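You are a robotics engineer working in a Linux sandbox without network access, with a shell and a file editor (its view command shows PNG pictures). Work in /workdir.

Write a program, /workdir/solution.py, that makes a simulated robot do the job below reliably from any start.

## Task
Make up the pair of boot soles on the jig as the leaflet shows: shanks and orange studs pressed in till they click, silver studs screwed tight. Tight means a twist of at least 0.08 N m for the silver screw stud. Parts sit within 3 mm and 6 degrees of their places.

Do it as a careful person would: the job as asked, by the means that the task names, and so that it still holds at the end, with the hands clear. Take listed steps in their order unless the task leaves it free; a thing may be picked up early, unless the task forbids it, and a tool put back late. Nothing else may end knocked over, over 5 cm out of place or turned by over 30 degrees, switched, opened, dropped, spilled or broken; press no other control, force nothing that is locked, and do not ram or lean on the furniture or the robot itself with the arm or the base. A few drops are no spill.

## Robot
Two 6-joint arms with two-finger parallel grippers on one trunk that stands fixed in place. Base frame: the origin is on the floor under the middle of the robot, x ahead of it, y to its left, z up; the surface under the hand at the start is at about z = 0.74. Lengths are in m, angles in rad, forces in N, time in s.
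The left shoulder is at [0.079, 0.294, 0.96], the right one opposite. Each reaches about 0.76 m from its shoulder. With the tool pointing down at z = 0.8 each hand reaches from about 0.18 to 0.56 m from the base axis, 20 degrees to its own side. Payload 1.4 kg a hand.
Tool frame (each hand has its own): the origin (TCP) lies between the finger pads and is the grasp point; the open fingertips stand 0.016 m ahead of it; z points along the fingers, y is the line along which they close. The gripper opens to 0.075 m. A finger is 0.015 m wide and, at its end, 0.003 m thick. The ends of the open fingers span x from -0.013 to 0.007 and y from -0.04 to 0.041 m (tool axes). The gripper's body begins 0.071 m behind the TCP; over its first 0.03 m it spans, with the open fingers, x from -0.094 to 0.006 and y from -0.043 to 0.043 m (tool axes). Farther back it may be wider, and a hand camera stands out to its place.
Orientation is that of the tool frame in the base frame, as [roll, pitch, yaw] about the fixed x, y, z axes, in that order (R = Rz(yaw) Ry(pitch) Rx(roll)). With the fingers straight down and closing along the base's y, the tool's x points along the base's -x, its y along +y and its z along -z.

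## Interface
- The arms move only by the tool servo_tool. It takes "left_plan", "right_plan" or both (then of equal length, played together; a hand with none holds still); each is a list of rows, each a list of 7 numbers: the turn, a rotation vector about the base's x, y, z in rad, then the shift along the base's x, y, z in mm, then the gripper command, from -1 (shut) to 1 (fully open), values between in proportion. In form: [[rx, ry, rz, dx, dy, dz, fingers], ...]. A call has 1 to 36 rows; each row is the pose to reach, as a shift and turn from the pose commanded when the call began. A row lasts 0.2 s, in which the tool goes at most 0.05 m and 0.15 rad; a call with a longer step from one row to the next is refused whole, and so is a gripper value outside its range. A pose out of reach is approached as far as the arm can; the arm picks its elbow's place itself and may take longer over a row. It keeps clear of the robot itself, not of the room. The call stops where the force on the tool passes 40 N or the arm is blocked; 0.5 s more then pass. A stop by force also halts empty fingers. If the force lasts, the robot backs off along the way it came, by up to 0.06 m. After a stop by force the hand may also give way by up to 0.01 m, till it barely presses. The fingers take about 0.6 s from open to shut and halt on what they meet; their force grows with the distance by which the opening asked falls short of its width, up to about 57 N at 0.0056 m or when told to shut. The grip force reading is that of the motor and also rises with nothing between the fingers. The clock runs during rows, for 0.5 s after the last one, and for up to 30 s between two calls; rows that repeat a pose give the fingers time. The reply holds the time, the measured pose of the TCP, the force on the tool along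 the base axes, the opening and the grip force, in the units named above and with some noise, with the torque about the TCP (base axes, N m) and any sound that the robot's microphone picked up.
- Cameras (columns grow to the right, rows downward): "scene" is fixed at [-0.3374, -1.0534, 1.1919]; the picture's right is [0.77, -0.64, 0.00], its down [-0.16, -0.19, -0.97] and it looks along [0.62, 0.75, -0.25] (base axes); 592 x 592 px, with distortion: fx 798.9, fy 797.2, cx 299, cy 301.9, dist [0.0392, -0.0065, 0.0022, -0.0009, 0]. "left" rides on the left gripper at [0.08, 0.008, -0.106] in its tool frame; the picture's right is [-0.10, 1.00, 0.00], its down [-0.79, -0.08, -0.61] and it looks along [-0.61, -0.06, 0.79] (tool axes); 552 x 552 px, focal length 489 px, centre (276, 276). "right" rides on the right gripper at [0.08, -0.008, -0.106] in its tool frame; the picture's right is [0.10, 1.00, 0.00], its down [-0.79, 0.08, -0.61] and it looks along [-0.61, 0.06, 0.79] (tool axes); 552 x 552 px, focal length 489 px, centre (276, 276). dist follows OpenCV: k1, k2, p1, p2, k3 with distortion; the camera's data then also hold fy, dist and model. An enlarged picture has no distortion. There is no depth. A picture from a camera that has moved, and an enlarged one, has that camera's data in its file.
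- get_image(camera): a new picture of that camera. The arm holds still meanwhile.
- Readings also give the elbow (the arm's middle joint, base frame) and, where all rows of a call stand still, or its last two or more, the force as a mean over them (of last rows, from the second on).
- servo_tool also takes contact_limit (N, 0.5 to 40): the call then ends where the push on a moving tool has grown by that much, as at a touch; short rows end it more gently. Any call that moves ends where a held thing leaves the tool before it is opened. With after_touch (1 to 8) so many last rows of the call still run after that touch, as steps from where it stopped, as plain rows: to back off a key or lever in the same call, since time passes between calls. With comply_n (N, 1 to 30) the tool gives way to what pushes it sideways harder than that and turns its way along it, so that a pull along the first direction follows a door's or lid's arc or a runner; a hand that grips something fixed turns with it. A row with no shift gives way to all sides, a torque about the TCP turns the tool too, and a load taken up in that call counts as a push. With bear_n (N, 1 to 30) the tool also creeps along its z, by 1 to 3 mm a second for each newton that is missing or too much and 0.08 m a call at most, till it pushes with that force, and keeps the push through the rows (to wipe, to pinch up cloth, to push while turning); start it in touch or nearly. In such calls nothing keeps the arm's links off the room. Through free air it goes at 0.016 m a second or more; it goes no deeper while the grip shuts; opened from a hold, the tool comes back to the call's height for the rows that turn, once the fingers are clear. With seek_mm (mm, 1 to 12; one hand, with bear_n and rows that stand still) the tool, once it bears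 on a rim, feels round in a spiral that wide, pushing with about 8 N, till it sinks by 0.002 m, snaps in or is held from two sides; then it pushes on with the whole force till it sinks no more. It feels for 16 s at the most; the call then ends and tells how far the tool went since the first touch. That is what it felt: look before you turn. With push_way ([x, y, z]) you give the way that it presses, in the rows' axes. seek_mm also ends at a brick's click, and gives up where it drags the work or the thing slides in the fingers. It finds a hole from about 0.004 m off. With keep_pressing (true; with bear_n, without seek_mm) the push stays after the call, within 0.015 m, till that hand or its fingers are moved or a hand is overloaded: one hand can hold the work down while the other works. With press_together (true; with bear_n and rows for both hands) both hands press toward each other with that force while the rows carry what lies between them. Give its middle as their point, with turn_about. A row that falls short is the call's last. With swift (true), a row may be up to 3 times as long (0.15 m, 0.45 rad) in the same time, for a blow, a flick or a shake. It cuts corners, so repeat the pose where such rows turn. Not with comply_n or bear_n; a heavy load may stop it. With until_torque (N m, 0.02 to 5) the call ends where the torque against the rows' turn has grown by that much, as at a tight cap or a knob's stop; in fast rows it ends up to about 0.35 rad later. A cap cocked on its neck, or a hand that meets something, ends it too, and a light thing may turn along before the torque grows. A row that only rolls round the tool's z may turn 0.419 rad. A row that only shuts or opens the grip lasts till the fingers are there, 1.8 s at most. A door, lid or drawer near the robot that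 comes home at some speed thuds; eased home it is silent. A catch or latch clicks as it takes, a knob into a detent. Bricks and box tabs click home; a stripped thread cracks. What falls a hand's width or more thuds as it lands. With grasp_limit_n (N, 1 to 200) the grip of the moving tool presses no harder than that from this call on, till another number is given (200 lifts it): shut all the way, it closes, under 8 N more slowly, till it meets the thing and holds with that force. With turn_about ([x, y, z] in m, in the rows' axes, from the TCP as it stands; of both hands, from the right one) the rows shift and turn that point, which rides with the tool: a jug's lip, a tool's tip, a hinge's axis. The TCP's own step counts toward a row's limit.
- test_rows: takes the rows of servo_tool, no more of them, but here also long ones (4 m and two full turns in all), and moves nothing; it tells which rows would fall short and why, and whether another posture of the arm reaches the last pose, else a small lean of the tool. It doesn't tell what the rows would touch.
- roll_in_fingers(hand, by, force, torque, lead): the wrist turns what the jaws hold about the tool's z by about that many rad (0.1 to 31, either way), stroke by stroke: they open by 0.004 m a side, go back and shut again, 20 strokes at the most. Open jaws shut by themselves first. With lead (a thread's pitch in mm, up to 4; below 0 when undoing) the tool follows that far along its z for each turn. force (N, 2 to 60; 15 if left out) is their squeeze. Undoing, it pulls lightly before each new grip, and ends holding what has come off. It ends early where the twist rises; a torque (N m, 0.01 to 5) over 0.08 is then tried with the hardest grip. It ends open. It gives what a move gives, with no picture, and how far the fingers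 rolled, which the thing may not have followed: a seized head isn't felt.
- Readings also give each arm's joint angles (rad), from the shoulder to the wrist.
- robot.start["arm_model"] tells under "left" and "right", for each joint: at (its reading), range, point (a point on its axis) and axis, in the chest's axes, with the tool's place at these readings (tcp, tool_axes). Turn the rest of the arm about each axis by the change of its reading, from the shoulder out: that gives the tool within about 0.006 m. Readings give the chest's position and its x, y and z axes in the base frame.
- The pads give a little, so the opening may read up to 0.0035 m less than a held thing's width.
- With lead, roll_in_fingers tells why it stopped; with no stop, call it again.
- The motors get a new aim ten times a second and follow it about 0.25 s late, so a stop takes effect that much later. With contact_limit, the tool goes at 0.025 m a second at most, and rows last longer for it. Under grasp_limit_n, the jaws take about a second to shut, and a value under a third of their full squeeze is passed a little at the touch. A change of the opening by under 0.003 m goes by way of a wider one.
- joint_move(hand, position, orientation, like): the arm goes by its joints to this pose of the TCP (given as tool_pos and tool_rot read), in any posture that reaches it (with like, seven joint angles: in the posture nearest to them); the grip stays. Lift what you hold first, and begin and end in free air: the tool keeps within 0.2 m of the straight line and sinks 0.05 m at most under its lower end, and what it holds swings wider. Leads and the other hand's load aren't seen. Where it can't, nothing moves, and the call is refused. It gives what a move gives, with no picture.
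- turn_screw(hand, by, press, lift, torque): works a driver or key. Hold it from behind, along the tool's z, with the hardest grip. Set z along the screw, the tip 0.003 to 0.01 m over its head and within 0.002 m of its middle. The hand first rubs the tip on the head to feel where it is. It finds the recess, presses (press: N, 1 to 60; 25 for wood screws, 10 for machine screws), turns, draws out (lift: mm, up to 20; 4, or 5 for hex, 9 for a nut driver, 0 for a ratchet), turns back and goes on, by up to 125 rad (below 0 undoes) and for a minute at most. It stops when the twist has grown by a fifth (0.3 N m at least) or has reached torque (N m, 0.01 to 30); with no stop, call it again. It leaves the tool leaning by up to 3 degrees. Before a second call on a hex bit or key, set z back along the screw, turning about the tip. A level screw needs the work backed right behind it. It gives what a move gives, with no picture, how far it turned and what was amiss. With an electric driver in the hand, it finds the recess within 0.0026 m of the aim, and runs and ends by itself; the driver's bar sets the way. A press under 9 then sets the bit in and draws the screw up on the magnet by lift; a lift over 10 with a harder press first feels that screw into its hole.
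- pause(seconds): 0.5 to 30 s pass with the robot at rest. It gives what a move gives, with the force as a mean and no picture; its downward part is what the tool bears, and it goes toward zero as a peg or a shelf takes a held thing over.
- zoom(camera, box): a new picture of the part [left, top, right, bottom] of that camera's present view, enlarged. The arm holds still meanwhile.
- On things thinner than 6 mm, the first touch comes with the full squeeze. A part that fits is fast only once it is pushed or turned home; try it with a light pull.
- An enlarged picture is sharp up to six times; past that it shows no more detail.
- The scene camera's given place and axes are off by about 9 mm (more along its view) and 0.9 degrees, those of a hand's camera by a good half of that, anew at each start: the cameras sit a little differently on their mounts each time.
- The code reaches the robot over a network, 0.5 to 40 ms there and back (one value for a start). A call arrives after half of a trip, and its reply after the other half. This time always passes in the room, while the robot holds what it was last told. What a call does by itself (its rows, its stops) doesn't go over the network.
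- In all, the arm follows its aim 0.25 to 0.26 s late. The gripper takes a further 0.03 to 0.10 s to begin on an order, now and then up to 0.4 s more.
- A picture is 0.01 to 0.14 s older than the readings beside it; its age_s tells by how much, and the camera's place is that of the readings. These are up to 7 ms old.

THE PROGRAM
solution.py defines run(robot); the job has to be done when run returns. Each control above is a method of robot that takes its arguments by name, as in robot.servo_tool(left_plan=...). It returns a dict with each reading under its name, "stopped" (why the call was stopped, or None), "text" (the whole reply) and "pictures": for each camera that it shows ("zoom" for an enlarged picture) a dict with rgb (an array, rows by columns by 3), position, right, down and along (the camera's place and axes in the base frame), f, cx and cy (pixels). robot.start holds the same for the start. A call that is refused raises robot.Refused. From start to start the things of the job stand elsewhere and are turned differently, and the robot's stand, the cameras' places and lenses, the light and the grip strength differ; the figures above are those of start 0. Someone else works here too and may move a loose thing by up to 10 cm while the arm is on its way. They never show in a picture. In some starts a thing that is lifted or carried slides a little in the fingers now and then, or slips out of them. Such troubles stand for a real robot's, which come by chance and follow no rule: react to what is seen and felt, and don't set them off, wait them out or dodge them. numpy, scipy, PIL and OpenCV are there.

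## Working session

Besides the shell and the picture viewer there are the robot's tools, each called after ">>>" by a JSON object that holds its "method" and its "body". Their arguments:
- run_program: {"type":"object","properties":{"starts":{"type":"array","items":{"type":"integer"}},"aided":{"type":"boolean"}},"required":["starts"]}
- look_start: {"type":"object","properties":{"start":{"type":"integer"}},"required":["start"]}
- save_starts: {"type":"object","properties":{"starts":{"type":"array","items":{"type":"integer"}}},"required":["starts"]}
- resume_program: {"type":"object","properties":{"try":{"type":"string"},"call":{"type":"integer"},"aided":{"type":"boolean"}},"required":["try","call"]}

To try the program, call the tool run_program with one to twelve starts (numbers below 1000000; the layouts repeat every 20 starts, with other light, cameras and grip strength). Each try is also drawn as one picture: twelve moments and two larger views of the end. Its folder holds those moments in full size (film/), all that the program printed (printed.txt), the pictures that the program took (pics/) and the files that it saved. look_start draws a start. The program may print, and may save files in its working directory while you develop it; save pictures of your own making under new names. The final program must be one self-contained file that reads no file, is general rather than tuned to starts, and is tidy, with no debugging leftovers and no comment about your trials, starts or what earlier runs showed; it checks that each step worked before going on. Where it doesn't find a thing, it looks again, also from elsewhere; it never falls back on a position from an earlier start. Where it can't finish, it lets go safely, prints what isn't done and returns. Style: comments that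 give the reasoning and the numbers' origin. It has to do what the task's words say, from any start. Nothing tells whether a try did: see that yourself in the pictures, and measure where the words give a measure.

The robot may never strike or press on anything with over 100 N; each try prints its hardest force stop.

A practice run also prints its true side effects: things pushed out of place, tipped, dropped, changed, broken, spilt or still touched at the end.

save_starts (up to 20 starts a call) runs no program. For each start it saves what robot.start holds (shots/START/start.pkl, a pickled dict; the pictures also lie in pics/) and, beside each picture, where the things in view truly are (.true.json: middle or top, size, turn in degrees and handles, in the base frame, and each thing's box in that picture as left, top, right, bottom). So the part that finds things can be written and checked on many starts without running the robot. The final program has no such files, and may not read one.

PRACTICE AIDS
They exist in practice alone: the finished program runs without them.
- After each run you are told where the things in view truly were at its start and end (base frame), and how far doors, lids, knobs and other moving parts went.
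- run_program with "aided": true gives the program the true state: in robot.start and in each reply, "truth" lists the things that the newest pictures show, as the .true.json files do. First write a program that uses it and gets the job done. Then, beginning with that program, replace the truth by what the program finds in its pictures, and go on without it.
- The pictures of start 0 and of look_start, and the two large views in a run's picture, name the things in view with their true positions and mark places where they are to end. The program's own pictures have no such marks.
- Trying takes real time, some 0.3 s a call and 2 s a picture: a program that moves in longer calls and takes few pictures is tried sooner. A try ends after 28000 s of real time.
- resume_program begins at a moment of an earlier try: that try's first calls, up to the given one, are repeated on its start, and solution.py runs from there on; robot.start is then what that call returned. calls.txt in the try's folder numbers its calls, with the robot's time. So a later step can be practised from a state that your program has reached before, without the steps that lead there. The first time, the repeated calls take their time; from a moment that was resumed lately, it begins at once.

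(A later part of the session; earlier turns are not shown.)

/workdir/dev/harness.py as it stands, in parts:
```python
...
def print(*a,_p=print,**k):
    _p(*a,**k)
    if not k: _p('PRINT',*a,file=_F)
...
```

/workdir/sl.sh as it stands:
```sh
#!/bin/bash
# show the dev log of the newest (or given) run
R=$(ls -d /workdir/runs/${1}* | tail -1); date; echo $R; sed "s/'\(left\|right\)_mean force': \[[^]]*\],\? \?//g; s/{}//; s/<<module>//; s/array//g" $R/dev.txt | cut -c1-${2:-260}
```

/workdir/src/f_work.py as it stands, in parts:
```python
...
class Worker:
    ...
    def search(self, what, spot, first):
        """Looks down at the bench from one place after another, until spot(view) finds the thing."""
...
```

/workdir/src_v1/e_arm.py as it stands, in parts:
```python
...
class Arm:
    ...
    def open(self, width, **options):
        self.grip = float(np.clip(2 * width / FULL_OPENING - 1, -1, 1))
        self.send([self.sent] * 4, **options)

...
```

>>> {"method": "run_program", "body": {"starts": [1,2]}}

```text
start 1: the program crashed; ended at 627 s after 356 calls; force stops 0; side effects: sole stud right is still touched; picture: runs/023_start1/film.png
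truly, at the start (base frame, m): left boot sole middle [0.567, 0.364, 0.757], turned -86.0 degrees; right boot sole middle [0.543, -0.435, 0.757], turned -88.0 degrees; yellow clamp bar middle [0.643, -0.317, 0.758], turned -90.0 degrees; black shank middle [0.62, 0.24, 0.754], turned 6.0 degrees; orange stud middle [0.527, 0.206, 0.756], turned -84.0 degrees; orange stud middle [0.523, 0.256, 0.756], turned -84.0 degrees; orange stud middle [0.572, 0.211, 0.756], turned -84.0 degrees; orange stud middle [0.567, 0.26, 0.756], turned -84.0 degrees; silver screw stud middle [0.483, 0.202, 0.757], turned -84.0 degrees; silver screw stud middle [0.478, 0.251, 0.757], turned -84.0 degrees; black shank middle [0.583, -0.307, 0.754], turned 0.0 degrees; orange stud middle [0.488, -0.282, 0.756], turned -90.0 degrees; orange stud middle [0.488, -0.332, 0.756], turned -90.0 degrees; orange stud middle [0.533, -0.282, 0.756], turned -90.0 degrees; orange stud middle [0.533, -0.332, 0.756], turned -90.0 degrees; silver screw stud middle [0.443, -0.282, 0.757], turned -90.0 degrees
truly, at the end (base frame, m): left boot sole middle [0.567, 0.069, 0.756], turned -90.0 degrees; right boot sole middle [0.567, -0.039, 0.756], turned -90.0 degrees; yellow clamp bar middle [0.511, 0.014, 0.766], turned 91.0 degrees; black shank middle [0.561, 0.072, 0.762], turned 90.0 degrees; orange stud middle [0.659, 0.086, 0.764], turned -84.0 degrees; orange stud middle [0.659, 0.045, 0.764], turned -89.0 degrees; orange stud middle [0.612, 0.098, 0.764], turned -98.0 degrees; orange stud middle [0.613, 0.04, 0.764], turned -102.0 degrees; silver screw stud middle [0.483, 0.202, 0.757], turned -84.0 degrees; silver screw stud middle [0.478, 0.251, 0.757], turned -84.0 degrees; black shank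 middle [0.561, -0.042, 0.762], turned 90.0 degrees; orange stud middle [0.892, 0.029, 0.748], turned 87.0 degrees; orange stud middle [0.667, -0.01, 0.771], turned -38.0 degrees; orange stud middle [0.533, -0.282, 0.756], turned -90.0 degrees; orange stud middle [0.533, -0.332, 0.756], turned -90.0 degrees; silver screw stud middle [0.443, -0.282, 0.757], turned -90.0 degrees
Trying again: the clamp bar did not find its place.
Trying again: the right arm was stopped: stopped in row 2 (right hand): the held thing left the tool; the commanded pose is now the measured one.
Trying again: the orange stud did not find its place.
Trying again: the orange stud did not find its place.
Traceback (most recent call last):
  File "solution.py", line 1340, in run
    use(s).fit(do,part,seat);checkpoint(part.name,W)
    ~~~~~~~~~~^^^^^^^^^^^^^^
  File "solution.py", line 1207, in fit
    persist(once)
    ~~~~~~~^^^^^^
  File "solution.py", line 867, in persist
    return step()
  File "solution.py", line 1206, in once
    put(seat)
    ~~~^^^^^^
  File "solution.py", line 1164, in press_in
    arm, jig = self.arm, self.enter(seat)
                         ~~~~~~~~~~^^^^^^
  File "solution.py", line 1146, in enter
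    raise Trouble(f"the {part.name} did not find its place")
<run_path>.Trouble: the orange stud did not find its place

start 2: the program crashed; ended at 981 s after 476 calls; force stops 0; side effects: sole stud left is still touched; picture: runs/023_start2/film.png
truly, at the start (base frame, m): left boot sole middle [0.557, 0.375, 0.757], turned -85.0 degrees; right boot sole middle [0.561, -0.442, 0.757], turned -87.0 degrees; yellow clamp bar middle [0.658, -0.322, 0.758], turned -89.0 degrees; black shank middle [0.612, 0.253, 0.754], turned 7.0 degrees; orange stud middle [0.521, 0.216, 0.756], turned -83.0 degrees; orange stud middle [0.515, 0.266, 0.756], turned -83.0 degrees; orange stud middle [0.566, 0.222, 0.756], turned -83.0 degrees; orange stud middle [0.56, 0.271, 0.756], turned -83.0 degrees; silver screw stud middle [0.476, 0.211, 0.757], turned -83.0 degrees; silver screw stud middle [0.47, 0.26, 0.757], turned -83.0 degrees; black shank middle [0.598, -0.313, 0.754], turned 1.0 degrees; orange stud middle [0.502, -0.291, 0.756], turned -89.0 degrees; orange stud middle [0.504, -0.341, 0.756], turned -89.0 degrees; orange stud middle [0.547, -0.29, 0.756], turned -89.0 degrees; orange stud middle [0.549, -0.34, 0.756], turned -89.0 degrees; silver screw stud middle [0.457, -0.292, 0.757], turned -89.0 degrees
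truly, at the end (base frame, m): left boot sole middle [0.567, 0.069, 0.756], turned -91.0 degrees; right boot sole middle [0.567, -0.039, 0.756], turned -91.0 degrees; yellow clamp bar middle [0.511, 0.015, 0.766], turned 90.0 degrees; black shank middle [0.561, 0.072, 0.762], turned 90.0 degrees; orange stud middle [0.659, 0.085, 0.764], turned -91.0 degrees; orange stud middle [0.659, 0.044, 0.764], turned -88.0 degrees; orange stud middle [0.613, 0.098, 0.764], turned -98.0 degrees; orange stud middle [0.613, 0.04, 0.764], turned -103.0 degrees; silver screw stud middle [0.469, 0.091, 0.773], turned -28.0 degrees; silver screw stud middle [0.468, 0.051, 0.766], turned -33.0 degrees; black shank middle [0.561, -0.042, 0.762], turned 89.0 degrees; orange stud middle [0.659, -0.016, 0.764], turned -89.0 degrees; orange stud middle [0.658, -0.057, 0.764], turned -43.0 degrees; orange stud middle [0.613, -0.01, 0.764], turned -70.0 degrees; orange stud middle [0.612, -0.068, 0.764], turned -54.0 degrees; silver screw stud middle [0.468, -0.019, 0.766], turned 33.0 degrees
Trying again: the clamp bar did not find its place.
Traceback (most recent call last):
  File "solution.py", line 1340, in run
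    use(s).fit(do,part,seat);checkpoint(part.name,W)
    ~~~~~~~~~~^^^^^^^^^^^^^^
  File "solution.py", line 1207, in fit
    persist(once)
    ~~~~~~~^^^^^^
  File "solution.py", line 867, in persist
    return step()
  File "solution.py", line 1206, in once
    put(seat)
    ~~~^^^^^^
  File "solution.py", line 1189, in screw_in
    if arm.send(path[2::2], until_torque=0.15, swift=True) if 0 < stroke < 10 else arm.send(path[1:], until_torque=0.15):
                                                                                   ~~~~~~~~^^^^^^^^^^^^^^^^^^^^^^^^^^^^^
  File "solution.py", line 1312, in _send
    out=_send0(self,poses,**k)
  File "solution.py", line 732, in send
    self.note(self.robot.servo_tool(**{self.side + "_plan": rows}, **options))
              ~~~~~~~~~~~~~~~~~~~~~^^^^^^^^^^^^^^^^^^^^^^^^^^^^^^^^^^^^^^^^^^
  File "solution.py", line 1239, in g
    s.n+=1;t0=_tm.time();out=f(**kw)
                             ~^^^^^^
Refused: row 1 steps farther than a row can; nothing moved
```

```bash
cd /workdir; ./sl.sh 023_start1 230 | awk '/===== 10 right/,0' | head -120
```

```text
===== 10 right orange stud 03:43:14
#245 t=429.8  left go<park<use  (22, ([-302.5, 257.0, 153.7])) -> [306.3 355.1 942.4] F [-0.3, 0.2, 0.7] M [0.0, 0.04, -0.02] w 0.0264 0.1   5.2s
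#246 t=433.7  right go<take<once  (16, ([183.6, 72.4, -153.5])) -> [474.8 -289.0 787.1] F [-0.8, -0.2, 1.1] M [0.01, -0.01, 0.01] w 0.033 0.1   3.8s
#247 pic 97 right ['take', 'once'] 1.1s
   fit see share 1.00 n 67 x [-3.5 -0.7 -0.6 0.0 0.0 -0.1 -0.9] doubt [1.4 0.1 0.4 0.3 0.3 2.0] T [489.8 -279.1 751.9] [0.0 0.0 24.2]
#248 t=436.2  right creep<take<once  (9, ([3.9, 1.9, -17.7])) -> [479.6 -287.9 769.6] F [-0.7, 0.1, 0.5] M [0.02, -0.02, 0.02] w 0.033 0.1   2.6s
   CREEP take way [4.0 1.8 -17.7] [-0.1 -0.5 -0.2] off [0.8 -0.8 0.3] [-0.2 -0.1 -0.1]
#249 pic 98 right ['take', 'once'] 1.0s
   fit see share 0.79 n 55 x [-1.6 -0.3 -0.7 0.0 -0.0 0.1 -1.0] doubt [1.8 0.1 0.3 0.3 0.3 2.0] T [488.5 -280.0 751.8] [0.0 -0.0 24.3]
#250 t=437.6  right creep<take<once  (4, ([-0.7, 1.4, -5.3])) -> [481.3 -287.6 766.6] F [1.1, 0.1, 1.0] M [-0.05, 0.01, -0.01] w 0.033 0.0   1.5s
   CREEP take way [-0.7 1.5 -5.3] [0.2 0.1 0.2] off [2.3 -1.2 2.4] [0.1 -0.9 -0.1]
#251 t=438.9  right jaws<take<once  (3, ([0.0, 0.0, 0.0])) -> [480.5 -286.8 766.1] F [-0.9, 1.2, 1.7] M [-0.02, -0.01, 0.0] w 0.0128 56.2   2.3s
#252 t=443.8  right go<enter<press_in  (21, ([172.8, 261.5, 30.8])) -> [653.1 -25.9 798.2] F [-1.6, -1.6, 0.2] M [-0.03, 0.03, 0.04] w 0.0127 56.0   7.4s
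#253 pic 99 right ['see_work', 'enter'] 1.6s
   fit see_held share 0.69 n 34 x [0.4 0.1 0.4 2.2 -0.0 -0.0 -0.5 -0.8] doubt [1.1 0.1 0.3 1.1 1.9 1.5] T [660.7 -18.4 783.0] [2.3 0.6 25.9]
   fit see_held share 0.90 n 46 x [3.2 0.1 -1.3 1.1 4.9 -0.2 -0.8 -0.8] doubt [2.0 0.1 0.3 1.0 1.8 3.0] T [663.5 -16.9 781.8] [2.3 5.6 25.8]
   fit see_held share 1.00 n 50 x [3.2 0.2 -0.2 0.1 -0.2 -0.0 -0.5 -0.7] doubt [1.8 0.1 0.2 1.0 1.8 3.0] T [666.3 -15.3 781.3] [2.5 5.4 25.8]
   fit see_held share 1.00 n 51 x [2.1 0.1 -0.2 -0.1 -0.3 0.0 -0.2 -0.6] doubt [1.8 0.1 0.2 0.8 1.7 3.0] T [668.1 -14.3 780.9] [2.5 5.1 25.8]
   fit see_held share 1.00 n 50 x [1.1 0.1 -0.1 0.0 0.1 -0.0 -0.1 -0.5] doubt [1.8 0.1 0.2 0.8 1.8 3.0] T [669.1 -13.7 780.7] [2.5 5.2 25.8]
   fit see_jig share 0.87 n 262 x [-0.1 0.9 0.6 -0.1 0.2 0.1 -0.0 0.1 0.1 -0.6] doubt [0.2 0.1 0.1 0.1 0.1 0.1] T [515.4 21.6 751.7] [0.0 -0.0 0.2]
#254 t=446.3  right land<enter<press_in  (8, ([-0.5, 5.6, -12.6])) -> [653.6 -20.7 787.9] F [-0.9, 0.3, 0.4] M [0.01, 0.04, 0.01] w 0.0127 56.6   3.6s
   LAND h 3 lead [-0.1 0.4 -3.3] [0.0 -0.4 -0.2] off [0.6 -0.8 2.3] [0.4 -0.5 -0.2]
#255 t=447.7  right press<enter<press_in  (4, ([-9.7, -4.5, -18.0])) -> [652.2 -21.2 782.2] F [-0.4, -0.6, 1.8] M [0.0, 0.01, -0.01] w 0.0127 55.9   3.4s
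#256 pic 100 right ['see_work', 'enter'] 1.0s
   fit see_held share 0.75 n 39 x [0.6 0.0 -0.5 0.4 1.3 -0.0 -1.1 -0.9] doubt [1.2 0.1 0.1 0.9 1.6 1.5] T [661.6 -14.4 766.8] [0.1 1.6 25.5]
   fit see_jig share 0.75 n 193 x [-0.1 -0.9 -0.6 -0.1 0.1 0.1 -0.0 -0.2 0.7 -0.5] doubt [0.4 0.1 0.2 0.1 0.1 0.1] T [515.3 20.5 751.2] [-0.1 0.1 0.4]
   MISS orange stud [[-5.0, -4.4, 6.9]] lean [-0.2 1.5 -0.4] held [11.2 -0.0 17.8] tilt 51.8
#257 t=451.2  right land<enter<press_in  (14, ([5.1, 8.1, -2.8])) -> [657.1 -13.4 781.2] F [-2.0, -0.9, 1.9] M [-0.04, 0.03, 0.04] w 0.0127 55.9   8.9s
   LAND h -2 lead [-0.6 1.0 -5.2] [-0.3 0.1 -0.0] off [2.1 0.3 -0.8] [-0.2 -0.4 -0.2]
#258 pic 101 right ['see_work', 'enter'] 1.0s
   fit see_held share 0.79 n 42 x [0.7 0.0 -0.1 0.2 0.1 0.0 -1.1 -1.0] doubt [1.1 0.1 0.2 1.0 2.4 1.5] T [666.0 -7.1 766.2] [-0.1 -0.2 25.7]
   fit see_jig share 0.71 n 174 x [-0.5 0.4 -0.3 0.0 0.1 0.1 -0.0 -0.2 0.3 -0.5] doubt [0.3 0.1 0.2 0.1 0.1 0.1] T [514.9 20.8 751.0] [-0.1 0.1 0.5]
   MISS orange stud [[2.2, -0.5, 6.6]] lean [-0.0 -0.3 -0.3] held [11.8 -0.1 16.8] tilt 53.5
   MISS orange stud [[2.2, -0.5, 6.6]] lean [-0.0 -0.3 -0.3] held [11.8 -0.1 16.8] tilt 53.5
#259 t=454.7  right land<enter<press_in  (14, ([-1.6, -0.1, -0.6])) -> [656.1 -13.1 781.5] F [-1.5, -1.7, 2.4] M [0.0, 0.06, 0.04] w 0.0127 55.8   9.1s
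   LAND h -2 lead [-1.8 0.9 -5.2] [-0.3 0.1 0.1] off [1.4 0.3 -0.2] [-0.1 -0.5 -0.0]
#260 pic 102 right ['see_work', 'enter'] 1.0s
   fit see_held share 0.79 n 42 x [0.7 0.1 -0.1 0.1 -0.0 0.0 -1.1 -1.0] doubt [1.1 0.1 0.2 0.9 2.4 1.5] T [665.0 -6.7 766.5] [-0.2 -0.3 26.0]
   fit see_jig share 0.71 n 180 x [0.1 -0.2 -0.0 0.1 -0.1 0.1 -0.0 -0.2 0.4 -0.5] doubt [0.3 0.1 0.2 0.1 0.1 0.1] T [515.0 20.5 750.8] [0.0 0.0 0.6]
   MISS orange stud [[1.4, 0.2, 6.7]] lean [-0.1 -0.3 -0.1] held [11.8 -0.0 16.8] tilt 53.6
   MISS orange stud [[1.4, 0.2, 6.7]] lean [-0.1 -0.3 -0.1] held [11.8 -0.0 16.8] tilt 53.6
#261 t=458.5  right land<enter<press_in  (14, ([-0.6, -0.5, 0.1])) -> [654.7 -13.2 781.5] F [-1.8, -1.8, 2.8] M [-0.05, 0.02, 0.02] w 0.0126 55.8   9.2s
   LAND h -2 lead [-2.6 0.7 -5.2] [-0.3 0.1 0.1] off [-0.0 0.9 -0.3] [-0.3 -0.4 -0.1]
#262 pic 103 right ['see_work', 'enter'] 1.0s
   fit see_held share 0.75 n 40 x [0.7 0.1 -0.1 0.1 0.1 0.0 -1.1 -0.9] doubt [1.1 0.1 0.2 1.0 2.4 1.5] T [663.6 -6.9 766.4] [-0.3 -0.2 26.0]
   fit see_jig share 0.70 n 179 x [0.1 0.1 0.1 -0.1 0.1 -0.1 -0.0 -0.1 0.4 -0.4] doubt [0.3 0.1 0.2 0.1 0.1 0.1] T [515.1 20.7 751.0] [-0.0 0.1 0.5]
   MISS orange stud [[-0.0, 0.8, 6.7]] lean [-0.2 -0.3 -0.0] held [11.9 0.0 16.8] tilt 53.6
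   MISS orange stud [[-0.0, 0.8, 6.7]] lean [-0.2 -0.3 -0.0] held [11.9 0.0 16.8] tilt 53.6
#263 t=462.1  right land<enter<press_in  (14, ([-0.8, -1.0, 0.1])) -> [654.5 -14.2 781.4] F [-0.7, 0.1, 1.9] M [-0.02, 0.05, 0.03] w 0.0126 56.4   8.4s
   LAND h -2 lead [-2.6 0.2 -5.2] [-0.3 0.1 0.2] off [0.5 0.1 -0.4] [-0.1 -0.5 0.1]
#264 pic 104 right ['see_work', 'enter'] 1.0s
   fit see_held share 0.75 n 40 x [0.7 0.1 -0.1 0.1 -0.0 0.0 -1.1 -1.0] doubt [1.1 0.1 0.2 1.0 2.5 1.5] T [663.4 -7.8 766.4] [-0.1 -0.4 26.2]
   fit see_jig share 0.74 n 180 x [-0.2 -0.2 -0.0 0.0 0.0 0.0 -0.0 -0.2 0.5 -0.5] doubt [0.3 0.1 0.2 0.1 0.1 0.1] T [514.9 20.5 751.0] [-0.0 0.1 0.6]
   MISS orange stud [[-0.4, 0.1, 6.7]] lean [0.0 -0.5 0.1] held [11.9 0.1 16.8] tilt 53.8
   MISS orange stud [[-0.4, 0.1, 6.7]] lean [0.0 -0.5 0.1] held [11.9 0.1 16.8] tilt 53.8
#265 t=465.7  right land<enter<press_in  (14, ([-0.4, -0.4, -0.0])) -> [654.2 -14.7 781.4] F [-0.1, -1.1, 2.1] M [-0.04, 0.01, 0.03] w 0.0126 55.9   7.9s
   LAND h -2 lead [-2.9 0.1 -5.2] [-0.3 0.1 0.1] off [0.2 -0.2 -0.4] [0.0 -0.7 0.1]
#266 pic 105 right ['see_work', 'enter'] 1.0s
   fit see_held share 0.74 n 39 x [0.7 0.1 -0.1 0.5 0.1 0.0 -1.2 -0.9] doubt [1.1 0.1 0.2 1.0 2.4 1.5] T [663.2 -8.3 766.3] [0.3 -0.4 26.2]
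   fit see_held share 0.83 n 44 x [2.7 0.1 -0.2 0.3 0.5 0.0 -0.8 -0.9] doubt [2.1 0.1 0.1 0.8 1.7 2.9] T [665.6 -7.0 766.2] [0.5 0.2 26.3]
   fit see_held share 0.94 n 49 x [3.2 0.2 -0.1 -0.1 -0.9 -0.1 -0.5 -0.9] doubt [1.9 0.1 0.1 0.8 1.7 3.0] T [668.4 -5.4 766.1] [0.7 -0.8 26.2]
   fit see_held share 1.00 n 50 x [2.4 0.1 -0.2 0.1 -0.4 0.0 -0.3 -0.7] doubt [1.8 0.1 0.2 0.8 1.7 3.0] T [670.5 -4.2 766.0] [0.9 -1.1 26.2]
   fit see_held share 1.00 n 51 x [1.5 0.1 -0.1 -0.2 -0.3 0.0 -0.1 -0.6] doubt [1.8 0.1 0.2 0.8 1.7 3.0] T [671.8 -3.5 765.9] [0.8 -1.4 26.2]
   fit see_jig share 0.75 n 182 x [0.2 -0.2 0.0 0.0 -0.0 -0.0 -0.0 -0.0 0.5 -0.4] doubt [0.3 0.1 0.2 0.1 0.1 0.1] T [515.1 20.3 751.0] [-0.0 0.1 0.5]
   MISS orange stud [[-0.9, 0.1, 7.1]] lean [1.1 -1.3 0.1] held [11.6 0.0 16.7] tilt 54.0
   MISS orange stud [[-0.9, 0.1, 7.1]] lean [1.1 -1.3 0.1] held [11.6 0.0 16.7] tilt 54.0
#267 t=469.4  right land<enter<press_in  (14, ([2.4, 1.1, -0.1])) -> [656.3 -13.8 782.0] F [-0.6, -0.1, 3.7] M [-0.02, 0.05, 0.01] w 0.0126 55.5   7.4s
   LAND h -2 lead [-3.1 0.2 -5.2] [-0.3 0.1 0.0] off [-0.3 -0.2 0.4] [-0.0 -0.5 -0.1]
#268 pic 106 right ['see_work', 'enter'] 1.5s
   fit see_held share 0.64 n 32 x [0.5 0.1 0.2 0.3 -2.8 -0.0 -0.2 -1.0] doubt [1.2 0.1 0.2 1.0 1.9 1.5] T [665.0 -7.8 767.4] [0.8 -3.1 25.9]
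   fit see_held share 0.81 n 43 x [2.9 0.1 -1.2 0.1 3.5 -0.3 -1.0 -0.9] doubt [2.0 0.1 0.3 0.8 1.6 3.0] T [667.6 -6.4 766.4] [0.1 0.4 25.6]
   fit see_held share 0.98 n 51 x [3.2 0.2 -0.2 -0.0 -0.3 0.0 -0.6 -0.9] doubt [1.9 0.1 0.2 0.8 1.7 2.9] T [670.4 -4.9 766.3] [0.2 0.0 25.6]
   fit see_held share 1.00 n 51 x [2.5 0.1 -0.2 0.0 -0.5 0.1 -0.3 -0.7] doubt [1.8 0.1 0.2 0.8 1.7 2.9] T [672.6 -3.6 766.1] [0.3 -0.5 25.7]
   fit see_held share 1.00 n 51 x [1.5 0.1 -0.1 -0.0 -0.3 0.0 -0.1 -0.6] doubt [1.8 0.1 0.2 0.8 1.7 3.0] T [673.9 -2.9 766.0] [0.3 -0.8 25.7]
   fit see_jig share 0.72 n 193 x [-0.1 0.2 0.2 0.1 -0.1 -0.1 -0.0 -0.4 0.3 -0.5] doubt [0.2 0.1 0.1 0.1 0.1 0.1] T [515.0 20.5 751.1] [0.0 0.0 0.5]
   MISS orange stud [[1.3, -0.4, 7.1]] lean [0.5 -0.7 -0.3] held [11.6 0.1 16.7] tilt 52.9
   MISS orange stud [[1.3, -0.4, 7.1]] lean [0.5 -0.7 -0.3] held [11.6 0.1 16.7] tilt 52.9
#269 t=473.1  right land<enter<press_in  (14, ([-1.6, 0.9, 0.5])) -> [653.8 -13.4 781.6] F [-7.1, -4.6, 3.3] M [0.01, -0.06, -0.05] w 0.0125 56.0   7.2s
   LAND h -2 lead [-2.9 0.3 -5.2] [-0.3 0.1 0.1] off [-1.0 -0.1 -0.4] [-0.3 -0.3 -0.0]
#270 pic 107 right ['see_work', 'enter'] 1.0s
   fit see_held share 0.75 n 40 x [0.7 0.1 -0.6 0.5 1.9 0.0 -1.2 -0.9] doubt [1.2 0.1 0.1 1.0 1.5 1.5] T [662.6 -7.4 766.0] [-0.2 1.8 26.0]
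   fit see_jig share 0.73 n 196 x [-0.3 0.1 -0.4 0.1 0.2 0.1 -0.0 -0.3 0.2 -0.6] doubt [0.2 0.1 0.1 0.1 0.1 0.1] T [514.7 20.6 750.8] [0.1 0.2 0.6]
   MISS orange stud [[-1.0, 0.6, 6.9]] lean [-0.7 1.5 -0.1] held [12.0 0.2 16.9] tilt 52.2
   MISS orange stud [[-1.0, 0.6, 6.9]] lean [-0.7 1.5 -0.1] held [12.0 0.2 16.9] tilt 52.2
#271 t=476.7  right land<enter<press_in  (14, ([0.1, 0.6, -0.6])) -> [655.4 -12.1 781.4] F [-1.9, -0.7, 3.4] M [-0.03, 0.02, 0.02] w 0.0125 56.1   6.7s
   LAND h -2 lead [-2.3 0.4 -5.2] [-0.3 0.1 0.1] off [1.4 -0.1 -0.1] [-0.1 -0.4 -0.0]
#272 pic 108 right ['see_work', 'enter'] 1.0s
   fit see_held share 0.76 n 39 x [0.7 0.0 -0.1 0.3 0.8 -0.0 -1.0 -1.0] doubt [1.2 0.1 0.1 0.9 1.6 1.5] T [664.6 -6.1 766.1] [0.1 0.7 26.1]
   fit see_jig share 0.73 n 184 x [0.2 -0.3 0.1 -0.1 -0.1 0.0 -0.0 -0.2 0.4 -0.5] doubt [0.3 0.1 0.2 0.1 0.1 0.1] T [514.9 20.3 750.9] [0.0 0.1 0.6]
   MISS orange stud [[1.4, 1.3, 6.6]] lean [-0.1 0.6 -0.1] held [12.1 0.2 17.0] tilt 54.1
   MISS orange stud [[1.4, 1.3, 6.6]] lean [-0.1 0.6 -0.1] held [12.1 0.2 17.0] tilt 54.1
#273 t=477.8  right land<enter<press_in  (14, ([-0.9, -0.5, 0.1])) -> [653.3 -17.1 775.8] F [-3.6, -1.3, 1.7] M [0.02, 0.0, -0.02] w 0.0 43.3 stopped in row 2 (right hand): the held thing left the tool; the commanded pose is now t
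   TEXT ['stopped in row 2 (right hand): the held thing left the tool; the commanded pose is now the measured one']
PRINT Trying again: the right arm was stopped: stopped in row 2 (right hand): the held thing left the tool; the commanded pose is now the measured one.
#274 t=482.8  right go<search<locate  (21, ([-221.2, -292.0, 123.8])) -> [433.5 -308.6 906.9] F [-0.8, -0.9, 0.6] M [-0.04, 0.0, 0.0] w 0.0748 0.2   3.0s
#275 pic 109 right ['search', 'locate'] 1.1s
   fit find share 1.00 n 35 x [1.5 -0.2 0.0 -0.0 -0.0 -0.1 -0.2] doubt [0.3 0.2 0.5 0.1 0.1 4.8] T [493.1 -327.0 752.5] [-0.0 -0.0 -0.1]
   fit find share 1.00 n 33 x [1.7 -0.1 0.0 -0.0 -0.0 0.0 -0.2] doubt [0.4 0.2 0.5 0.1 0.1 4.9] T [538.1 -326.8 752.5] [-0.0 -0.0 0.0]
   fit find share 1.00 n 32 x [1.6 0.3 0.0 -0.0 -0.0 0.0 -0.1] doubt [0.4 0.2 0.5 0.1 0.1 4.9] T [537.9 -276.9 752.5] [-0.0 -0.0 0.0]
   fit find share 0.86 n 102 x [-0.0 0.2 0.0 -0.0 0.0 -4.9 -0.1 0.1 0.0 0.2] doubt [0.2 0.1 0.5 0.1 0.1 1.6] T [447.8 -327.2 752.5] [-0.0 0.0 1.1]
   fit find share 0.85 n 101 x [0.1 0.1 0.0 0.0 -0.0 5.3 -0.1 0.2 -0.1 0.2] doubt [0.2 0.2 0.5 0.1 0.1 1.6] T [447.6 -277.3 752.5] [0.0 -0.0 59.3]
#276 t=487.3  right go<take<once  (17, ([43.2, -25.1, -111.4])) -> [476.0 -334.3 790.4] F [-0.7, -0.1, 1.8] M [-0.01, 0.08, 0.05] w 0.0337 0.1   3.6s
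#277 pic 110 right ['take', 'once'] 1.1s
   fit see share 0.94 n 66 x [-3.0 -0.8 -0.6 0.0 0.0 -0.1 -0.9] doubt [1.3 0.2 0.4 0.3 0.3 2.0] T [490.1 -326.5 751.9] [0.0 0.0 -24.2]
#278 t=489.8  right creep<take<once  (9, ([1.6, 5.4, -19.8])) -> [478.1 -328.1 773.4] F [0.9, -0.7, 0.3] M [-0.05, 0.02, -0.04] w 0.0337 0.1   1.8s
   CREEP take way [1.2 5.5 -19.8] [0.2 0.1 -0.2] off [0.4 0.8 2.9] [-0.0 -0.4 -0.2]
#279 pic 111 right ['take', 'once'] 1.0s
   fit see share 0.91 n 64 x [-1.1 -0.3 -0.7 0.0 0.0 -0.2 -1.1] doubt [1.7 0.1 0.3 0.3 0.3 2.0] T [489.0 -326.4 751.8] [0.0 0.0 -24.3]
#280 t=491.4  right creep<take<once  (5, ([0.0, 0.8, -7.9])) -> [478.4 -327.5 765.5] F [0.2, 0.0, 1.0] M [-0.01, 0.0, -0.02] w 0.0337 0.1   1.4s
   CREEP take way [-0.0 0.8 -7.9] [0.0 0.4 0.0] off [0.3 -0.2 0.1] [0.0 -0.3 0.1]
#281 t=492.7  right jaws<take<once  (3, ([0.0, 0.0, 0.0])) -> [477.7 -327.4 765.2] F [-0.3, 0.3, 0.8] M [0.0, 0.0, 0.02] w 0.0131 55.7   1.5s
#282 t=497.8  right go<enter<press_in  (22, ([174.4, 301.7, 32.3])) -> [652.8 -28.1 798.4] F [-3.0, -0.3, 0.8] M [-0.01, 0.04, 0.0] w 0.0131 55.9   5.1s
#283 pic 112 right ['see_work', 'enter'] 1.4s
   fit see_held share 0.71 n 30 x [0.3 -0.3 0.3 -0.2 -0.0 -0.0 -0.1 -0.7] doubt [1.2 0.1 0.3 1.0 2.0 1.5] T [662.1 -20.3 785.4] [-0.2 -0.7 25.7]
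   fit see_held share 0.82 n 36 x [2.3 0.1 -1.1 -0.0 5.3 0.1 -0.7 -0.8] doubt [2.1 0.2 0.3 1.1 2.3 3.0] T [664.1 -19.2 784.3] [-1.5 4.5 25.7]
   fit see_held share 0.84 n 37 x [2.9 0.2 0.1 -0.1 -2.9 -0.1 -0.5 -0.7] doubt [1.8 0.2 0.2 1.1 2.4 3.0] T [666.7 -17.8 784.1] [-0.9 1.6 25.7]
   fit see_held share 1.00 n 44 x [2.3 0.1 -0.4 0.1 1.1 0.0 -0.3 -0.6] doubt [1.8 0.2 0.2 1.0 2.1 3.0] T [668.7 -16.7 783.6] [-1.1 2.8 25.7]
   fit see_held share 1.00 n 42 x [1.4 0.1 -0.1 -0.3 -0.1 0.1 -0.2 -0.4] doubt [1.8 0.2 0.2 1.1 2.3 3.0] T [669.9 -16.0 783.4] [-1.3 2.6 25.8]
   fit see_jig share 0.88 n 263 x [-0.3 0.7 0.9 -0.0 0.3 0.2 -0.0 0.2 0.3 -0.6] doubt [0.2 0.1 0.1 0.1 0.1 0.1] T [515.2 21.2 752.0] [0.1 0.1 0.4]
#284 t=500.4  right land<enter<press_in  (8, ([-0.9, 6.3, -14.8])) -> [652.8 -20.4 784.4] F [-1.2, -1.0, -0.1] M [-0.02, -0.01, 0.06] w 0.0131 55.5   2.4s
```

View /workdir/runs/023_start1/film.png

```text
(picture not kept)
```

```bash
cd /workdir; cat > dev/stat.py <<'E'
import re,sys,glob
for run in sys.argv[1:]:
  for d in sorted(glob.glob(f'/workdir/runs/{run}*')):
    print(d);cur=None;out=[];t=0
    for l in open(d+'/dev.txt'):
        m=re.match(r'#\d+ t=([\d.]+)',l)
        if m: t=float(m[1])
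        if l.startswith('====='): cur=dict(name=l[6:].strip(),miss=[],t0=t,notes=[],tilt='',held='',strokes=0);out.append(cur)
        if cur is None:
            if l.startswith('PRINT'): print('  ',l.strip())
            continue
        cur['t1']=t
        if l.startswith('   MISS'):
            m=re.search(r'(\[\[.*\]\]).*held (\[.*\]) tilt ([\d.]+)',l);p=eval(m[1]);s='('+' '.join('%.1f,%.1f,%.1f'%tuple(x) for x in p[:1] if len(p)==1 or 'shank' in l) + ' | '.join('%.1f,%.1f,%.1f'%tuple(x) for x in p if len(p)>1 and 'shank' not in l)+')'
            if not cur['miss'] or cur['miss'][-1]!=s: cur['miss'].append(s)
            cur['tilt']=m[3];cur['held']=m[2]
        if l.startswith('PRINT'): cur['notes'].append(l[6:].strip()[:150])
        if 'until_torque' in l: cur['strokes']+=1
        if 'heard' in l and l.startswith('#') and 'snap' not in l: cur['notes'].append(l[l.index('heard'):].strip()[:40])
    for c in out: print(' ',c['name'],'%ds'%(c['t1']-c['t0']),'tilt',c['tilt'],'held',c['held'],'strokes %d'%c['strokes'] if c['strokes'] else '',' '.join(c['miss'][:14]),len(c['miss']),*c['notes'])
E
python3 dev/stat.py 023
```

```text
/workdir/runs/023_start1
  1 right right sole 03:33:01 40s tilt 28.3 held [31.3 1.4 -4.1]  (0.3,0.3,22.9 | -0.0,-0.3,23.1) (-0.3,0.4,22.6 | -0.5,0.0,23.2) (-0.5,0.4,21.7 | -0.7,0.0,22.9) (-0.2,0.2,20.1 | -0.1,0.5,20.3) (0.5,-0.4,10.9 | 0.6,-0.1,10.5) (-0.6,0.3,18.1 | -0.4,0.6,17.9) (-0.2,0.2,6.5 | -0.5,-0.2,7.0) (0.0,-0.1,0.5 | 0.0,-0.0,1.0) 8
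  2 left left sole 03:34:02 29s tilt 28.2 held [32.0 -1.7 -3.9]  (-0.5,-0.7,19.2 | -0.6,-0.4,18.7) (-0.0,-0.6,5.2 | -0.2,-0.3,4.9) (0.4,-0.4,0.6 | 0.4,-0.4,0.6) 3
  3 right clamp bar 03:34:47 101s tilt 36.2 held [3.5 0.2 24.3]  (1.8,1.6,12.6 | 1.6,1.7,13.2) (1.8,1.1,13.2 | 1.4,1.4,13.9) (0.9,-1.0,13.3 | 0.6,-0.9,14.4) (-1.2,0.7,13.2 | -1.3,0.8,14.5) (0.5,1.1,13.3 | 0.6,1.0,14.7) (-0.4,0.2,13.3 | -0.0,-0.1,14.6) (-0.6,-1.2,13.2 | -0.9,-1.0,14.3) (0.4,0.0,13.3 | 0.4,0.1,14.5) (0.5,2.0,13.1 | 0.3,2.1,14.1) (0.6,1.1,13.1 | 0.7,1.0,14.3) (1.4,1.9,11.8 | 1.3,2.0,12.5) (2.6,-0.0,13.2 | 2.6,-0.0,14.3) (1.3,-0.5,13.4 | 1.4,-0.6,14.2) (-0.4,0.6,13.1 | -0.2,0.5,14.2) 21 Trying again: the clamp bar did not find its place.
  4 right shank 03:37:28 33s tilt 25.0 held [4.9 0.0 19.3]  (-4.9,-2.0,6.8) (0.5,0.0,0.5) 2
  5 left shank 03:38:23 40s tilt 25.2 held [5.5 -0.3 19.1]  (-4.6,2.7,5.7) (2.2,1.1,7.1) (0.2,-0.0,1.4) 3
  6 left orange stud 03:39:24 37s tilt 39.5 held [13.7 -0.4 15.2]  (-5.6,4.7,5.9) (1.0,1.5,7.3) (1.4,-0.6,8.1) (2.2,-0.3,8.1) (-5.5,-0.2,-0.2) 5
  7 left orange stud 03:40:30 29s tilt 36.4 held [8.2 -0.2 18.7]  (-4.5,3.8,7.2) (4.1,-0.0,6.9) (-1.4,-0.3,1.9) 3
  8 left orange stud 03:41:18 28s tilt 30.4 held [6.2 0.2 19.2]  (-4.5,5.0,7.0) (2.9,0.3,7.2) (-1.1,-0.0,1.6) 3
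  9 left orange stud 03:42:23 24s tilt 23.8 held [5.6 0.1 19.4]  (-5.6,3.1,6.9) (-0.6,0.2,0.8) 2
  10 right orange stud 03:43:14 202s tilt 51.4 held [9.2 -0.5 16.0]  (-5.0,-4.4,6.9) (2.2,-0.5,6.6) (1.4,0.2,6.7) (-0.0,0.8,6.7) (-0.4,0.1,6.7) (-0.9,0.1,7.1) (1.3,-0.4,7.1) (-1.0,0.6,6.9) (1.4,1.3,6.6) (-4.3,-3.7,6.8) (2.3,1.8,6.5) (0.5,0.3,6.5) (-1.2,0.5,6.7) (2.3,0.7,6.6) 42 Trying again: the right arm was stopped: stopped in row 2 (right hand): the held thing left the tool; the commanded pose is now the measured one. Trying again: the orange stud did not find its place. Trying again: the orange stud did not find its place.
/workdir/runs/023_start2
  1 right right sole 03:33:09 51s tilt 28.8 held [29.6 1.1 -4.6]  (0.0,0.4,22.8 | 0.1,0.4,22.8) (-0.4,0.5,22.6 | -0.5,0.4,22.8) (0.2,0.3,22.7 | 0.3,0.4,22.7) (1.0,-0.2,23.5 | 1.2,0.1,22.9) (0.9,-0.1,23.2 | 1.2,0.3,22.8) (0.1,-0.5,22.5 | 0.2,-0.3,21.9) (0.3,-0.8,22.9 | 0.3,-0.8,21.9) (4.5,0.3,24.1 | 4.4,0.0,24.7) (-0.7,0.4,19.2 | -0.8,0.2,19.1) (0.0,0.1,7.2 | -0.1,-0.1,6.9) (0.1,-0.2,0.3 | 0.1,-0.3,0.2) 11
  2 left left sole 03:34:28 29s tilt 30.2 held [33.2 -1.8 -4.7]  (-0.3,-0.8,17.3 | -0.4,-0.6,16.3) (-0.2,-0.6,8.2 | -0.3,-0.5,7.4) (0.2,-0.5,0.5 | 0.3,-0.6,0.5) 3
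  3 right clamp bar 03:35:16 74s tilt 39.8 held [2.7 0.1 23.6]  (2.8,-0.9,13.8 | 3.1,-1.1,14.5) (0.5,0.4,13.3 | 0.5,0.4,14.2) (0.0,-0.4,13.9 | 0.2,-0.5,14.8) (-0.7,-1.3,13.8 | -0.5,-1.4,14.7) (1.0,1.5,12.3 | 1.0,1.5,13.2) (-0.4,0.6,13.6 | -0.4,0.6,14.5) (1.4,-1.1,13.9 | 1.4,-1.1,15.0) (-1.4,-2.7,13.9 | -1.2,-2.8,14.8) (1.0,2.3,12.2 | 0.9,2.4,12.8) (-0.1,0.3,13.9 | -0.2,0.3,14.6) (1.1,1.9,10.4 | 1.1,1.9,10.3) (0.7,1.1,0.4 | 0.6,1.2,-0.1) 12 Trying again: the clamp bar did not find its place.
  4 right shank 03:37:10 36s tilt 25.8 held [6.5 -0.3 22.5]  (-6.0,-3.8,6.4) (1.2,-2.5,7.2) (0.4,0.4,0.6) 3
  5 left shank 03:38:09 37s tilt 26.1 held [5.0 -0.1 18.1]  (-6.6,5.0,5.6) (0.1,-0.1,1.4) 2
  6 left orange stud 03:39:10 30s tilt 41.8 held [10.6 -0.8 17.7]  (-4.2,4.1,6.8) (3.8,0.4,7.0) (-1.9,-1.1,-1.0) 3
  7 left orange stud 03:40:00 32s tilt 38.7 held [9.4 -0.0 18.1]  (-5.7,4.0,7.2) (2.3,0.6,7.0) (2.5,-0.4,6.8) (-1.6,-0.4,1.5) 4
  8 left orange stud 03:40:53 29s tilt 30.2 held [8.7 0.1 20.1]  (-4.7,4.8,6.7) (2.4,1.4,7.1) (-1.5,-0.2,1.8) 3
  9 left orange stud 03:41:57 24s tilt 24.5 held [5.2 0.2 19.1]  (-6.6,3.7,6.4) (-1.2,-0.1,1.6) 2
  10 right orange stud 03:42:51 35s tilt 44.0 held [8.0 0.2 17.9]  (-2.8,-3.9,7.5) (4.1,0.2,7.0) (-1.7,0.4,1.5) 3
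  11 right orange stud 03:44:12 27s tilt 40.2 held [8.2 -0.6 19.3]  (-5.3,-3.5,7.3) (-1.5,-0.6,0.1) 2
  12 right orange stud 03:45:04 30s tilt 36.2 held [8.3 0.3 20.4]  (-5.5,-4.5,7.8) (5.0,0.9,6.7) (-0.9,0.1,1.3) 3
  13 right orange stud 03:45:57 26s tilt 27.2 held [6.4 -0.3 19.1]  (-3.1,-4.1,7.3) (-0.8,0.0,1.6) 2
  14 right silver stud 03:46:36 143s tilt 12.5 held [2.2 -0.2 19.7] strokes 13 (-4.2,-3.3,7.9) (-0.0,-0.2,6.1) 2
  15 right silver stud 03:53:24 142s tilt 12.6 held [2.2 -0.1 20.1] strokes 13 (-3.9,-2.1,7.7) (0.2,-0.3,6.3) 2
  16 left silver stud 04:00:28 145s tilt 9.8 held [1.3 0.0 20.3] strokes 13 (-6.4,5.1,7.5) (-0.0,0.0,5.9) 2
  17 left silver stud 04:07:01 21s tilt 10.7 held [8.4 -0.2 22.7]  (-4.0,4.5,7.2) (-0.2,-2.8,2.5) 2
```

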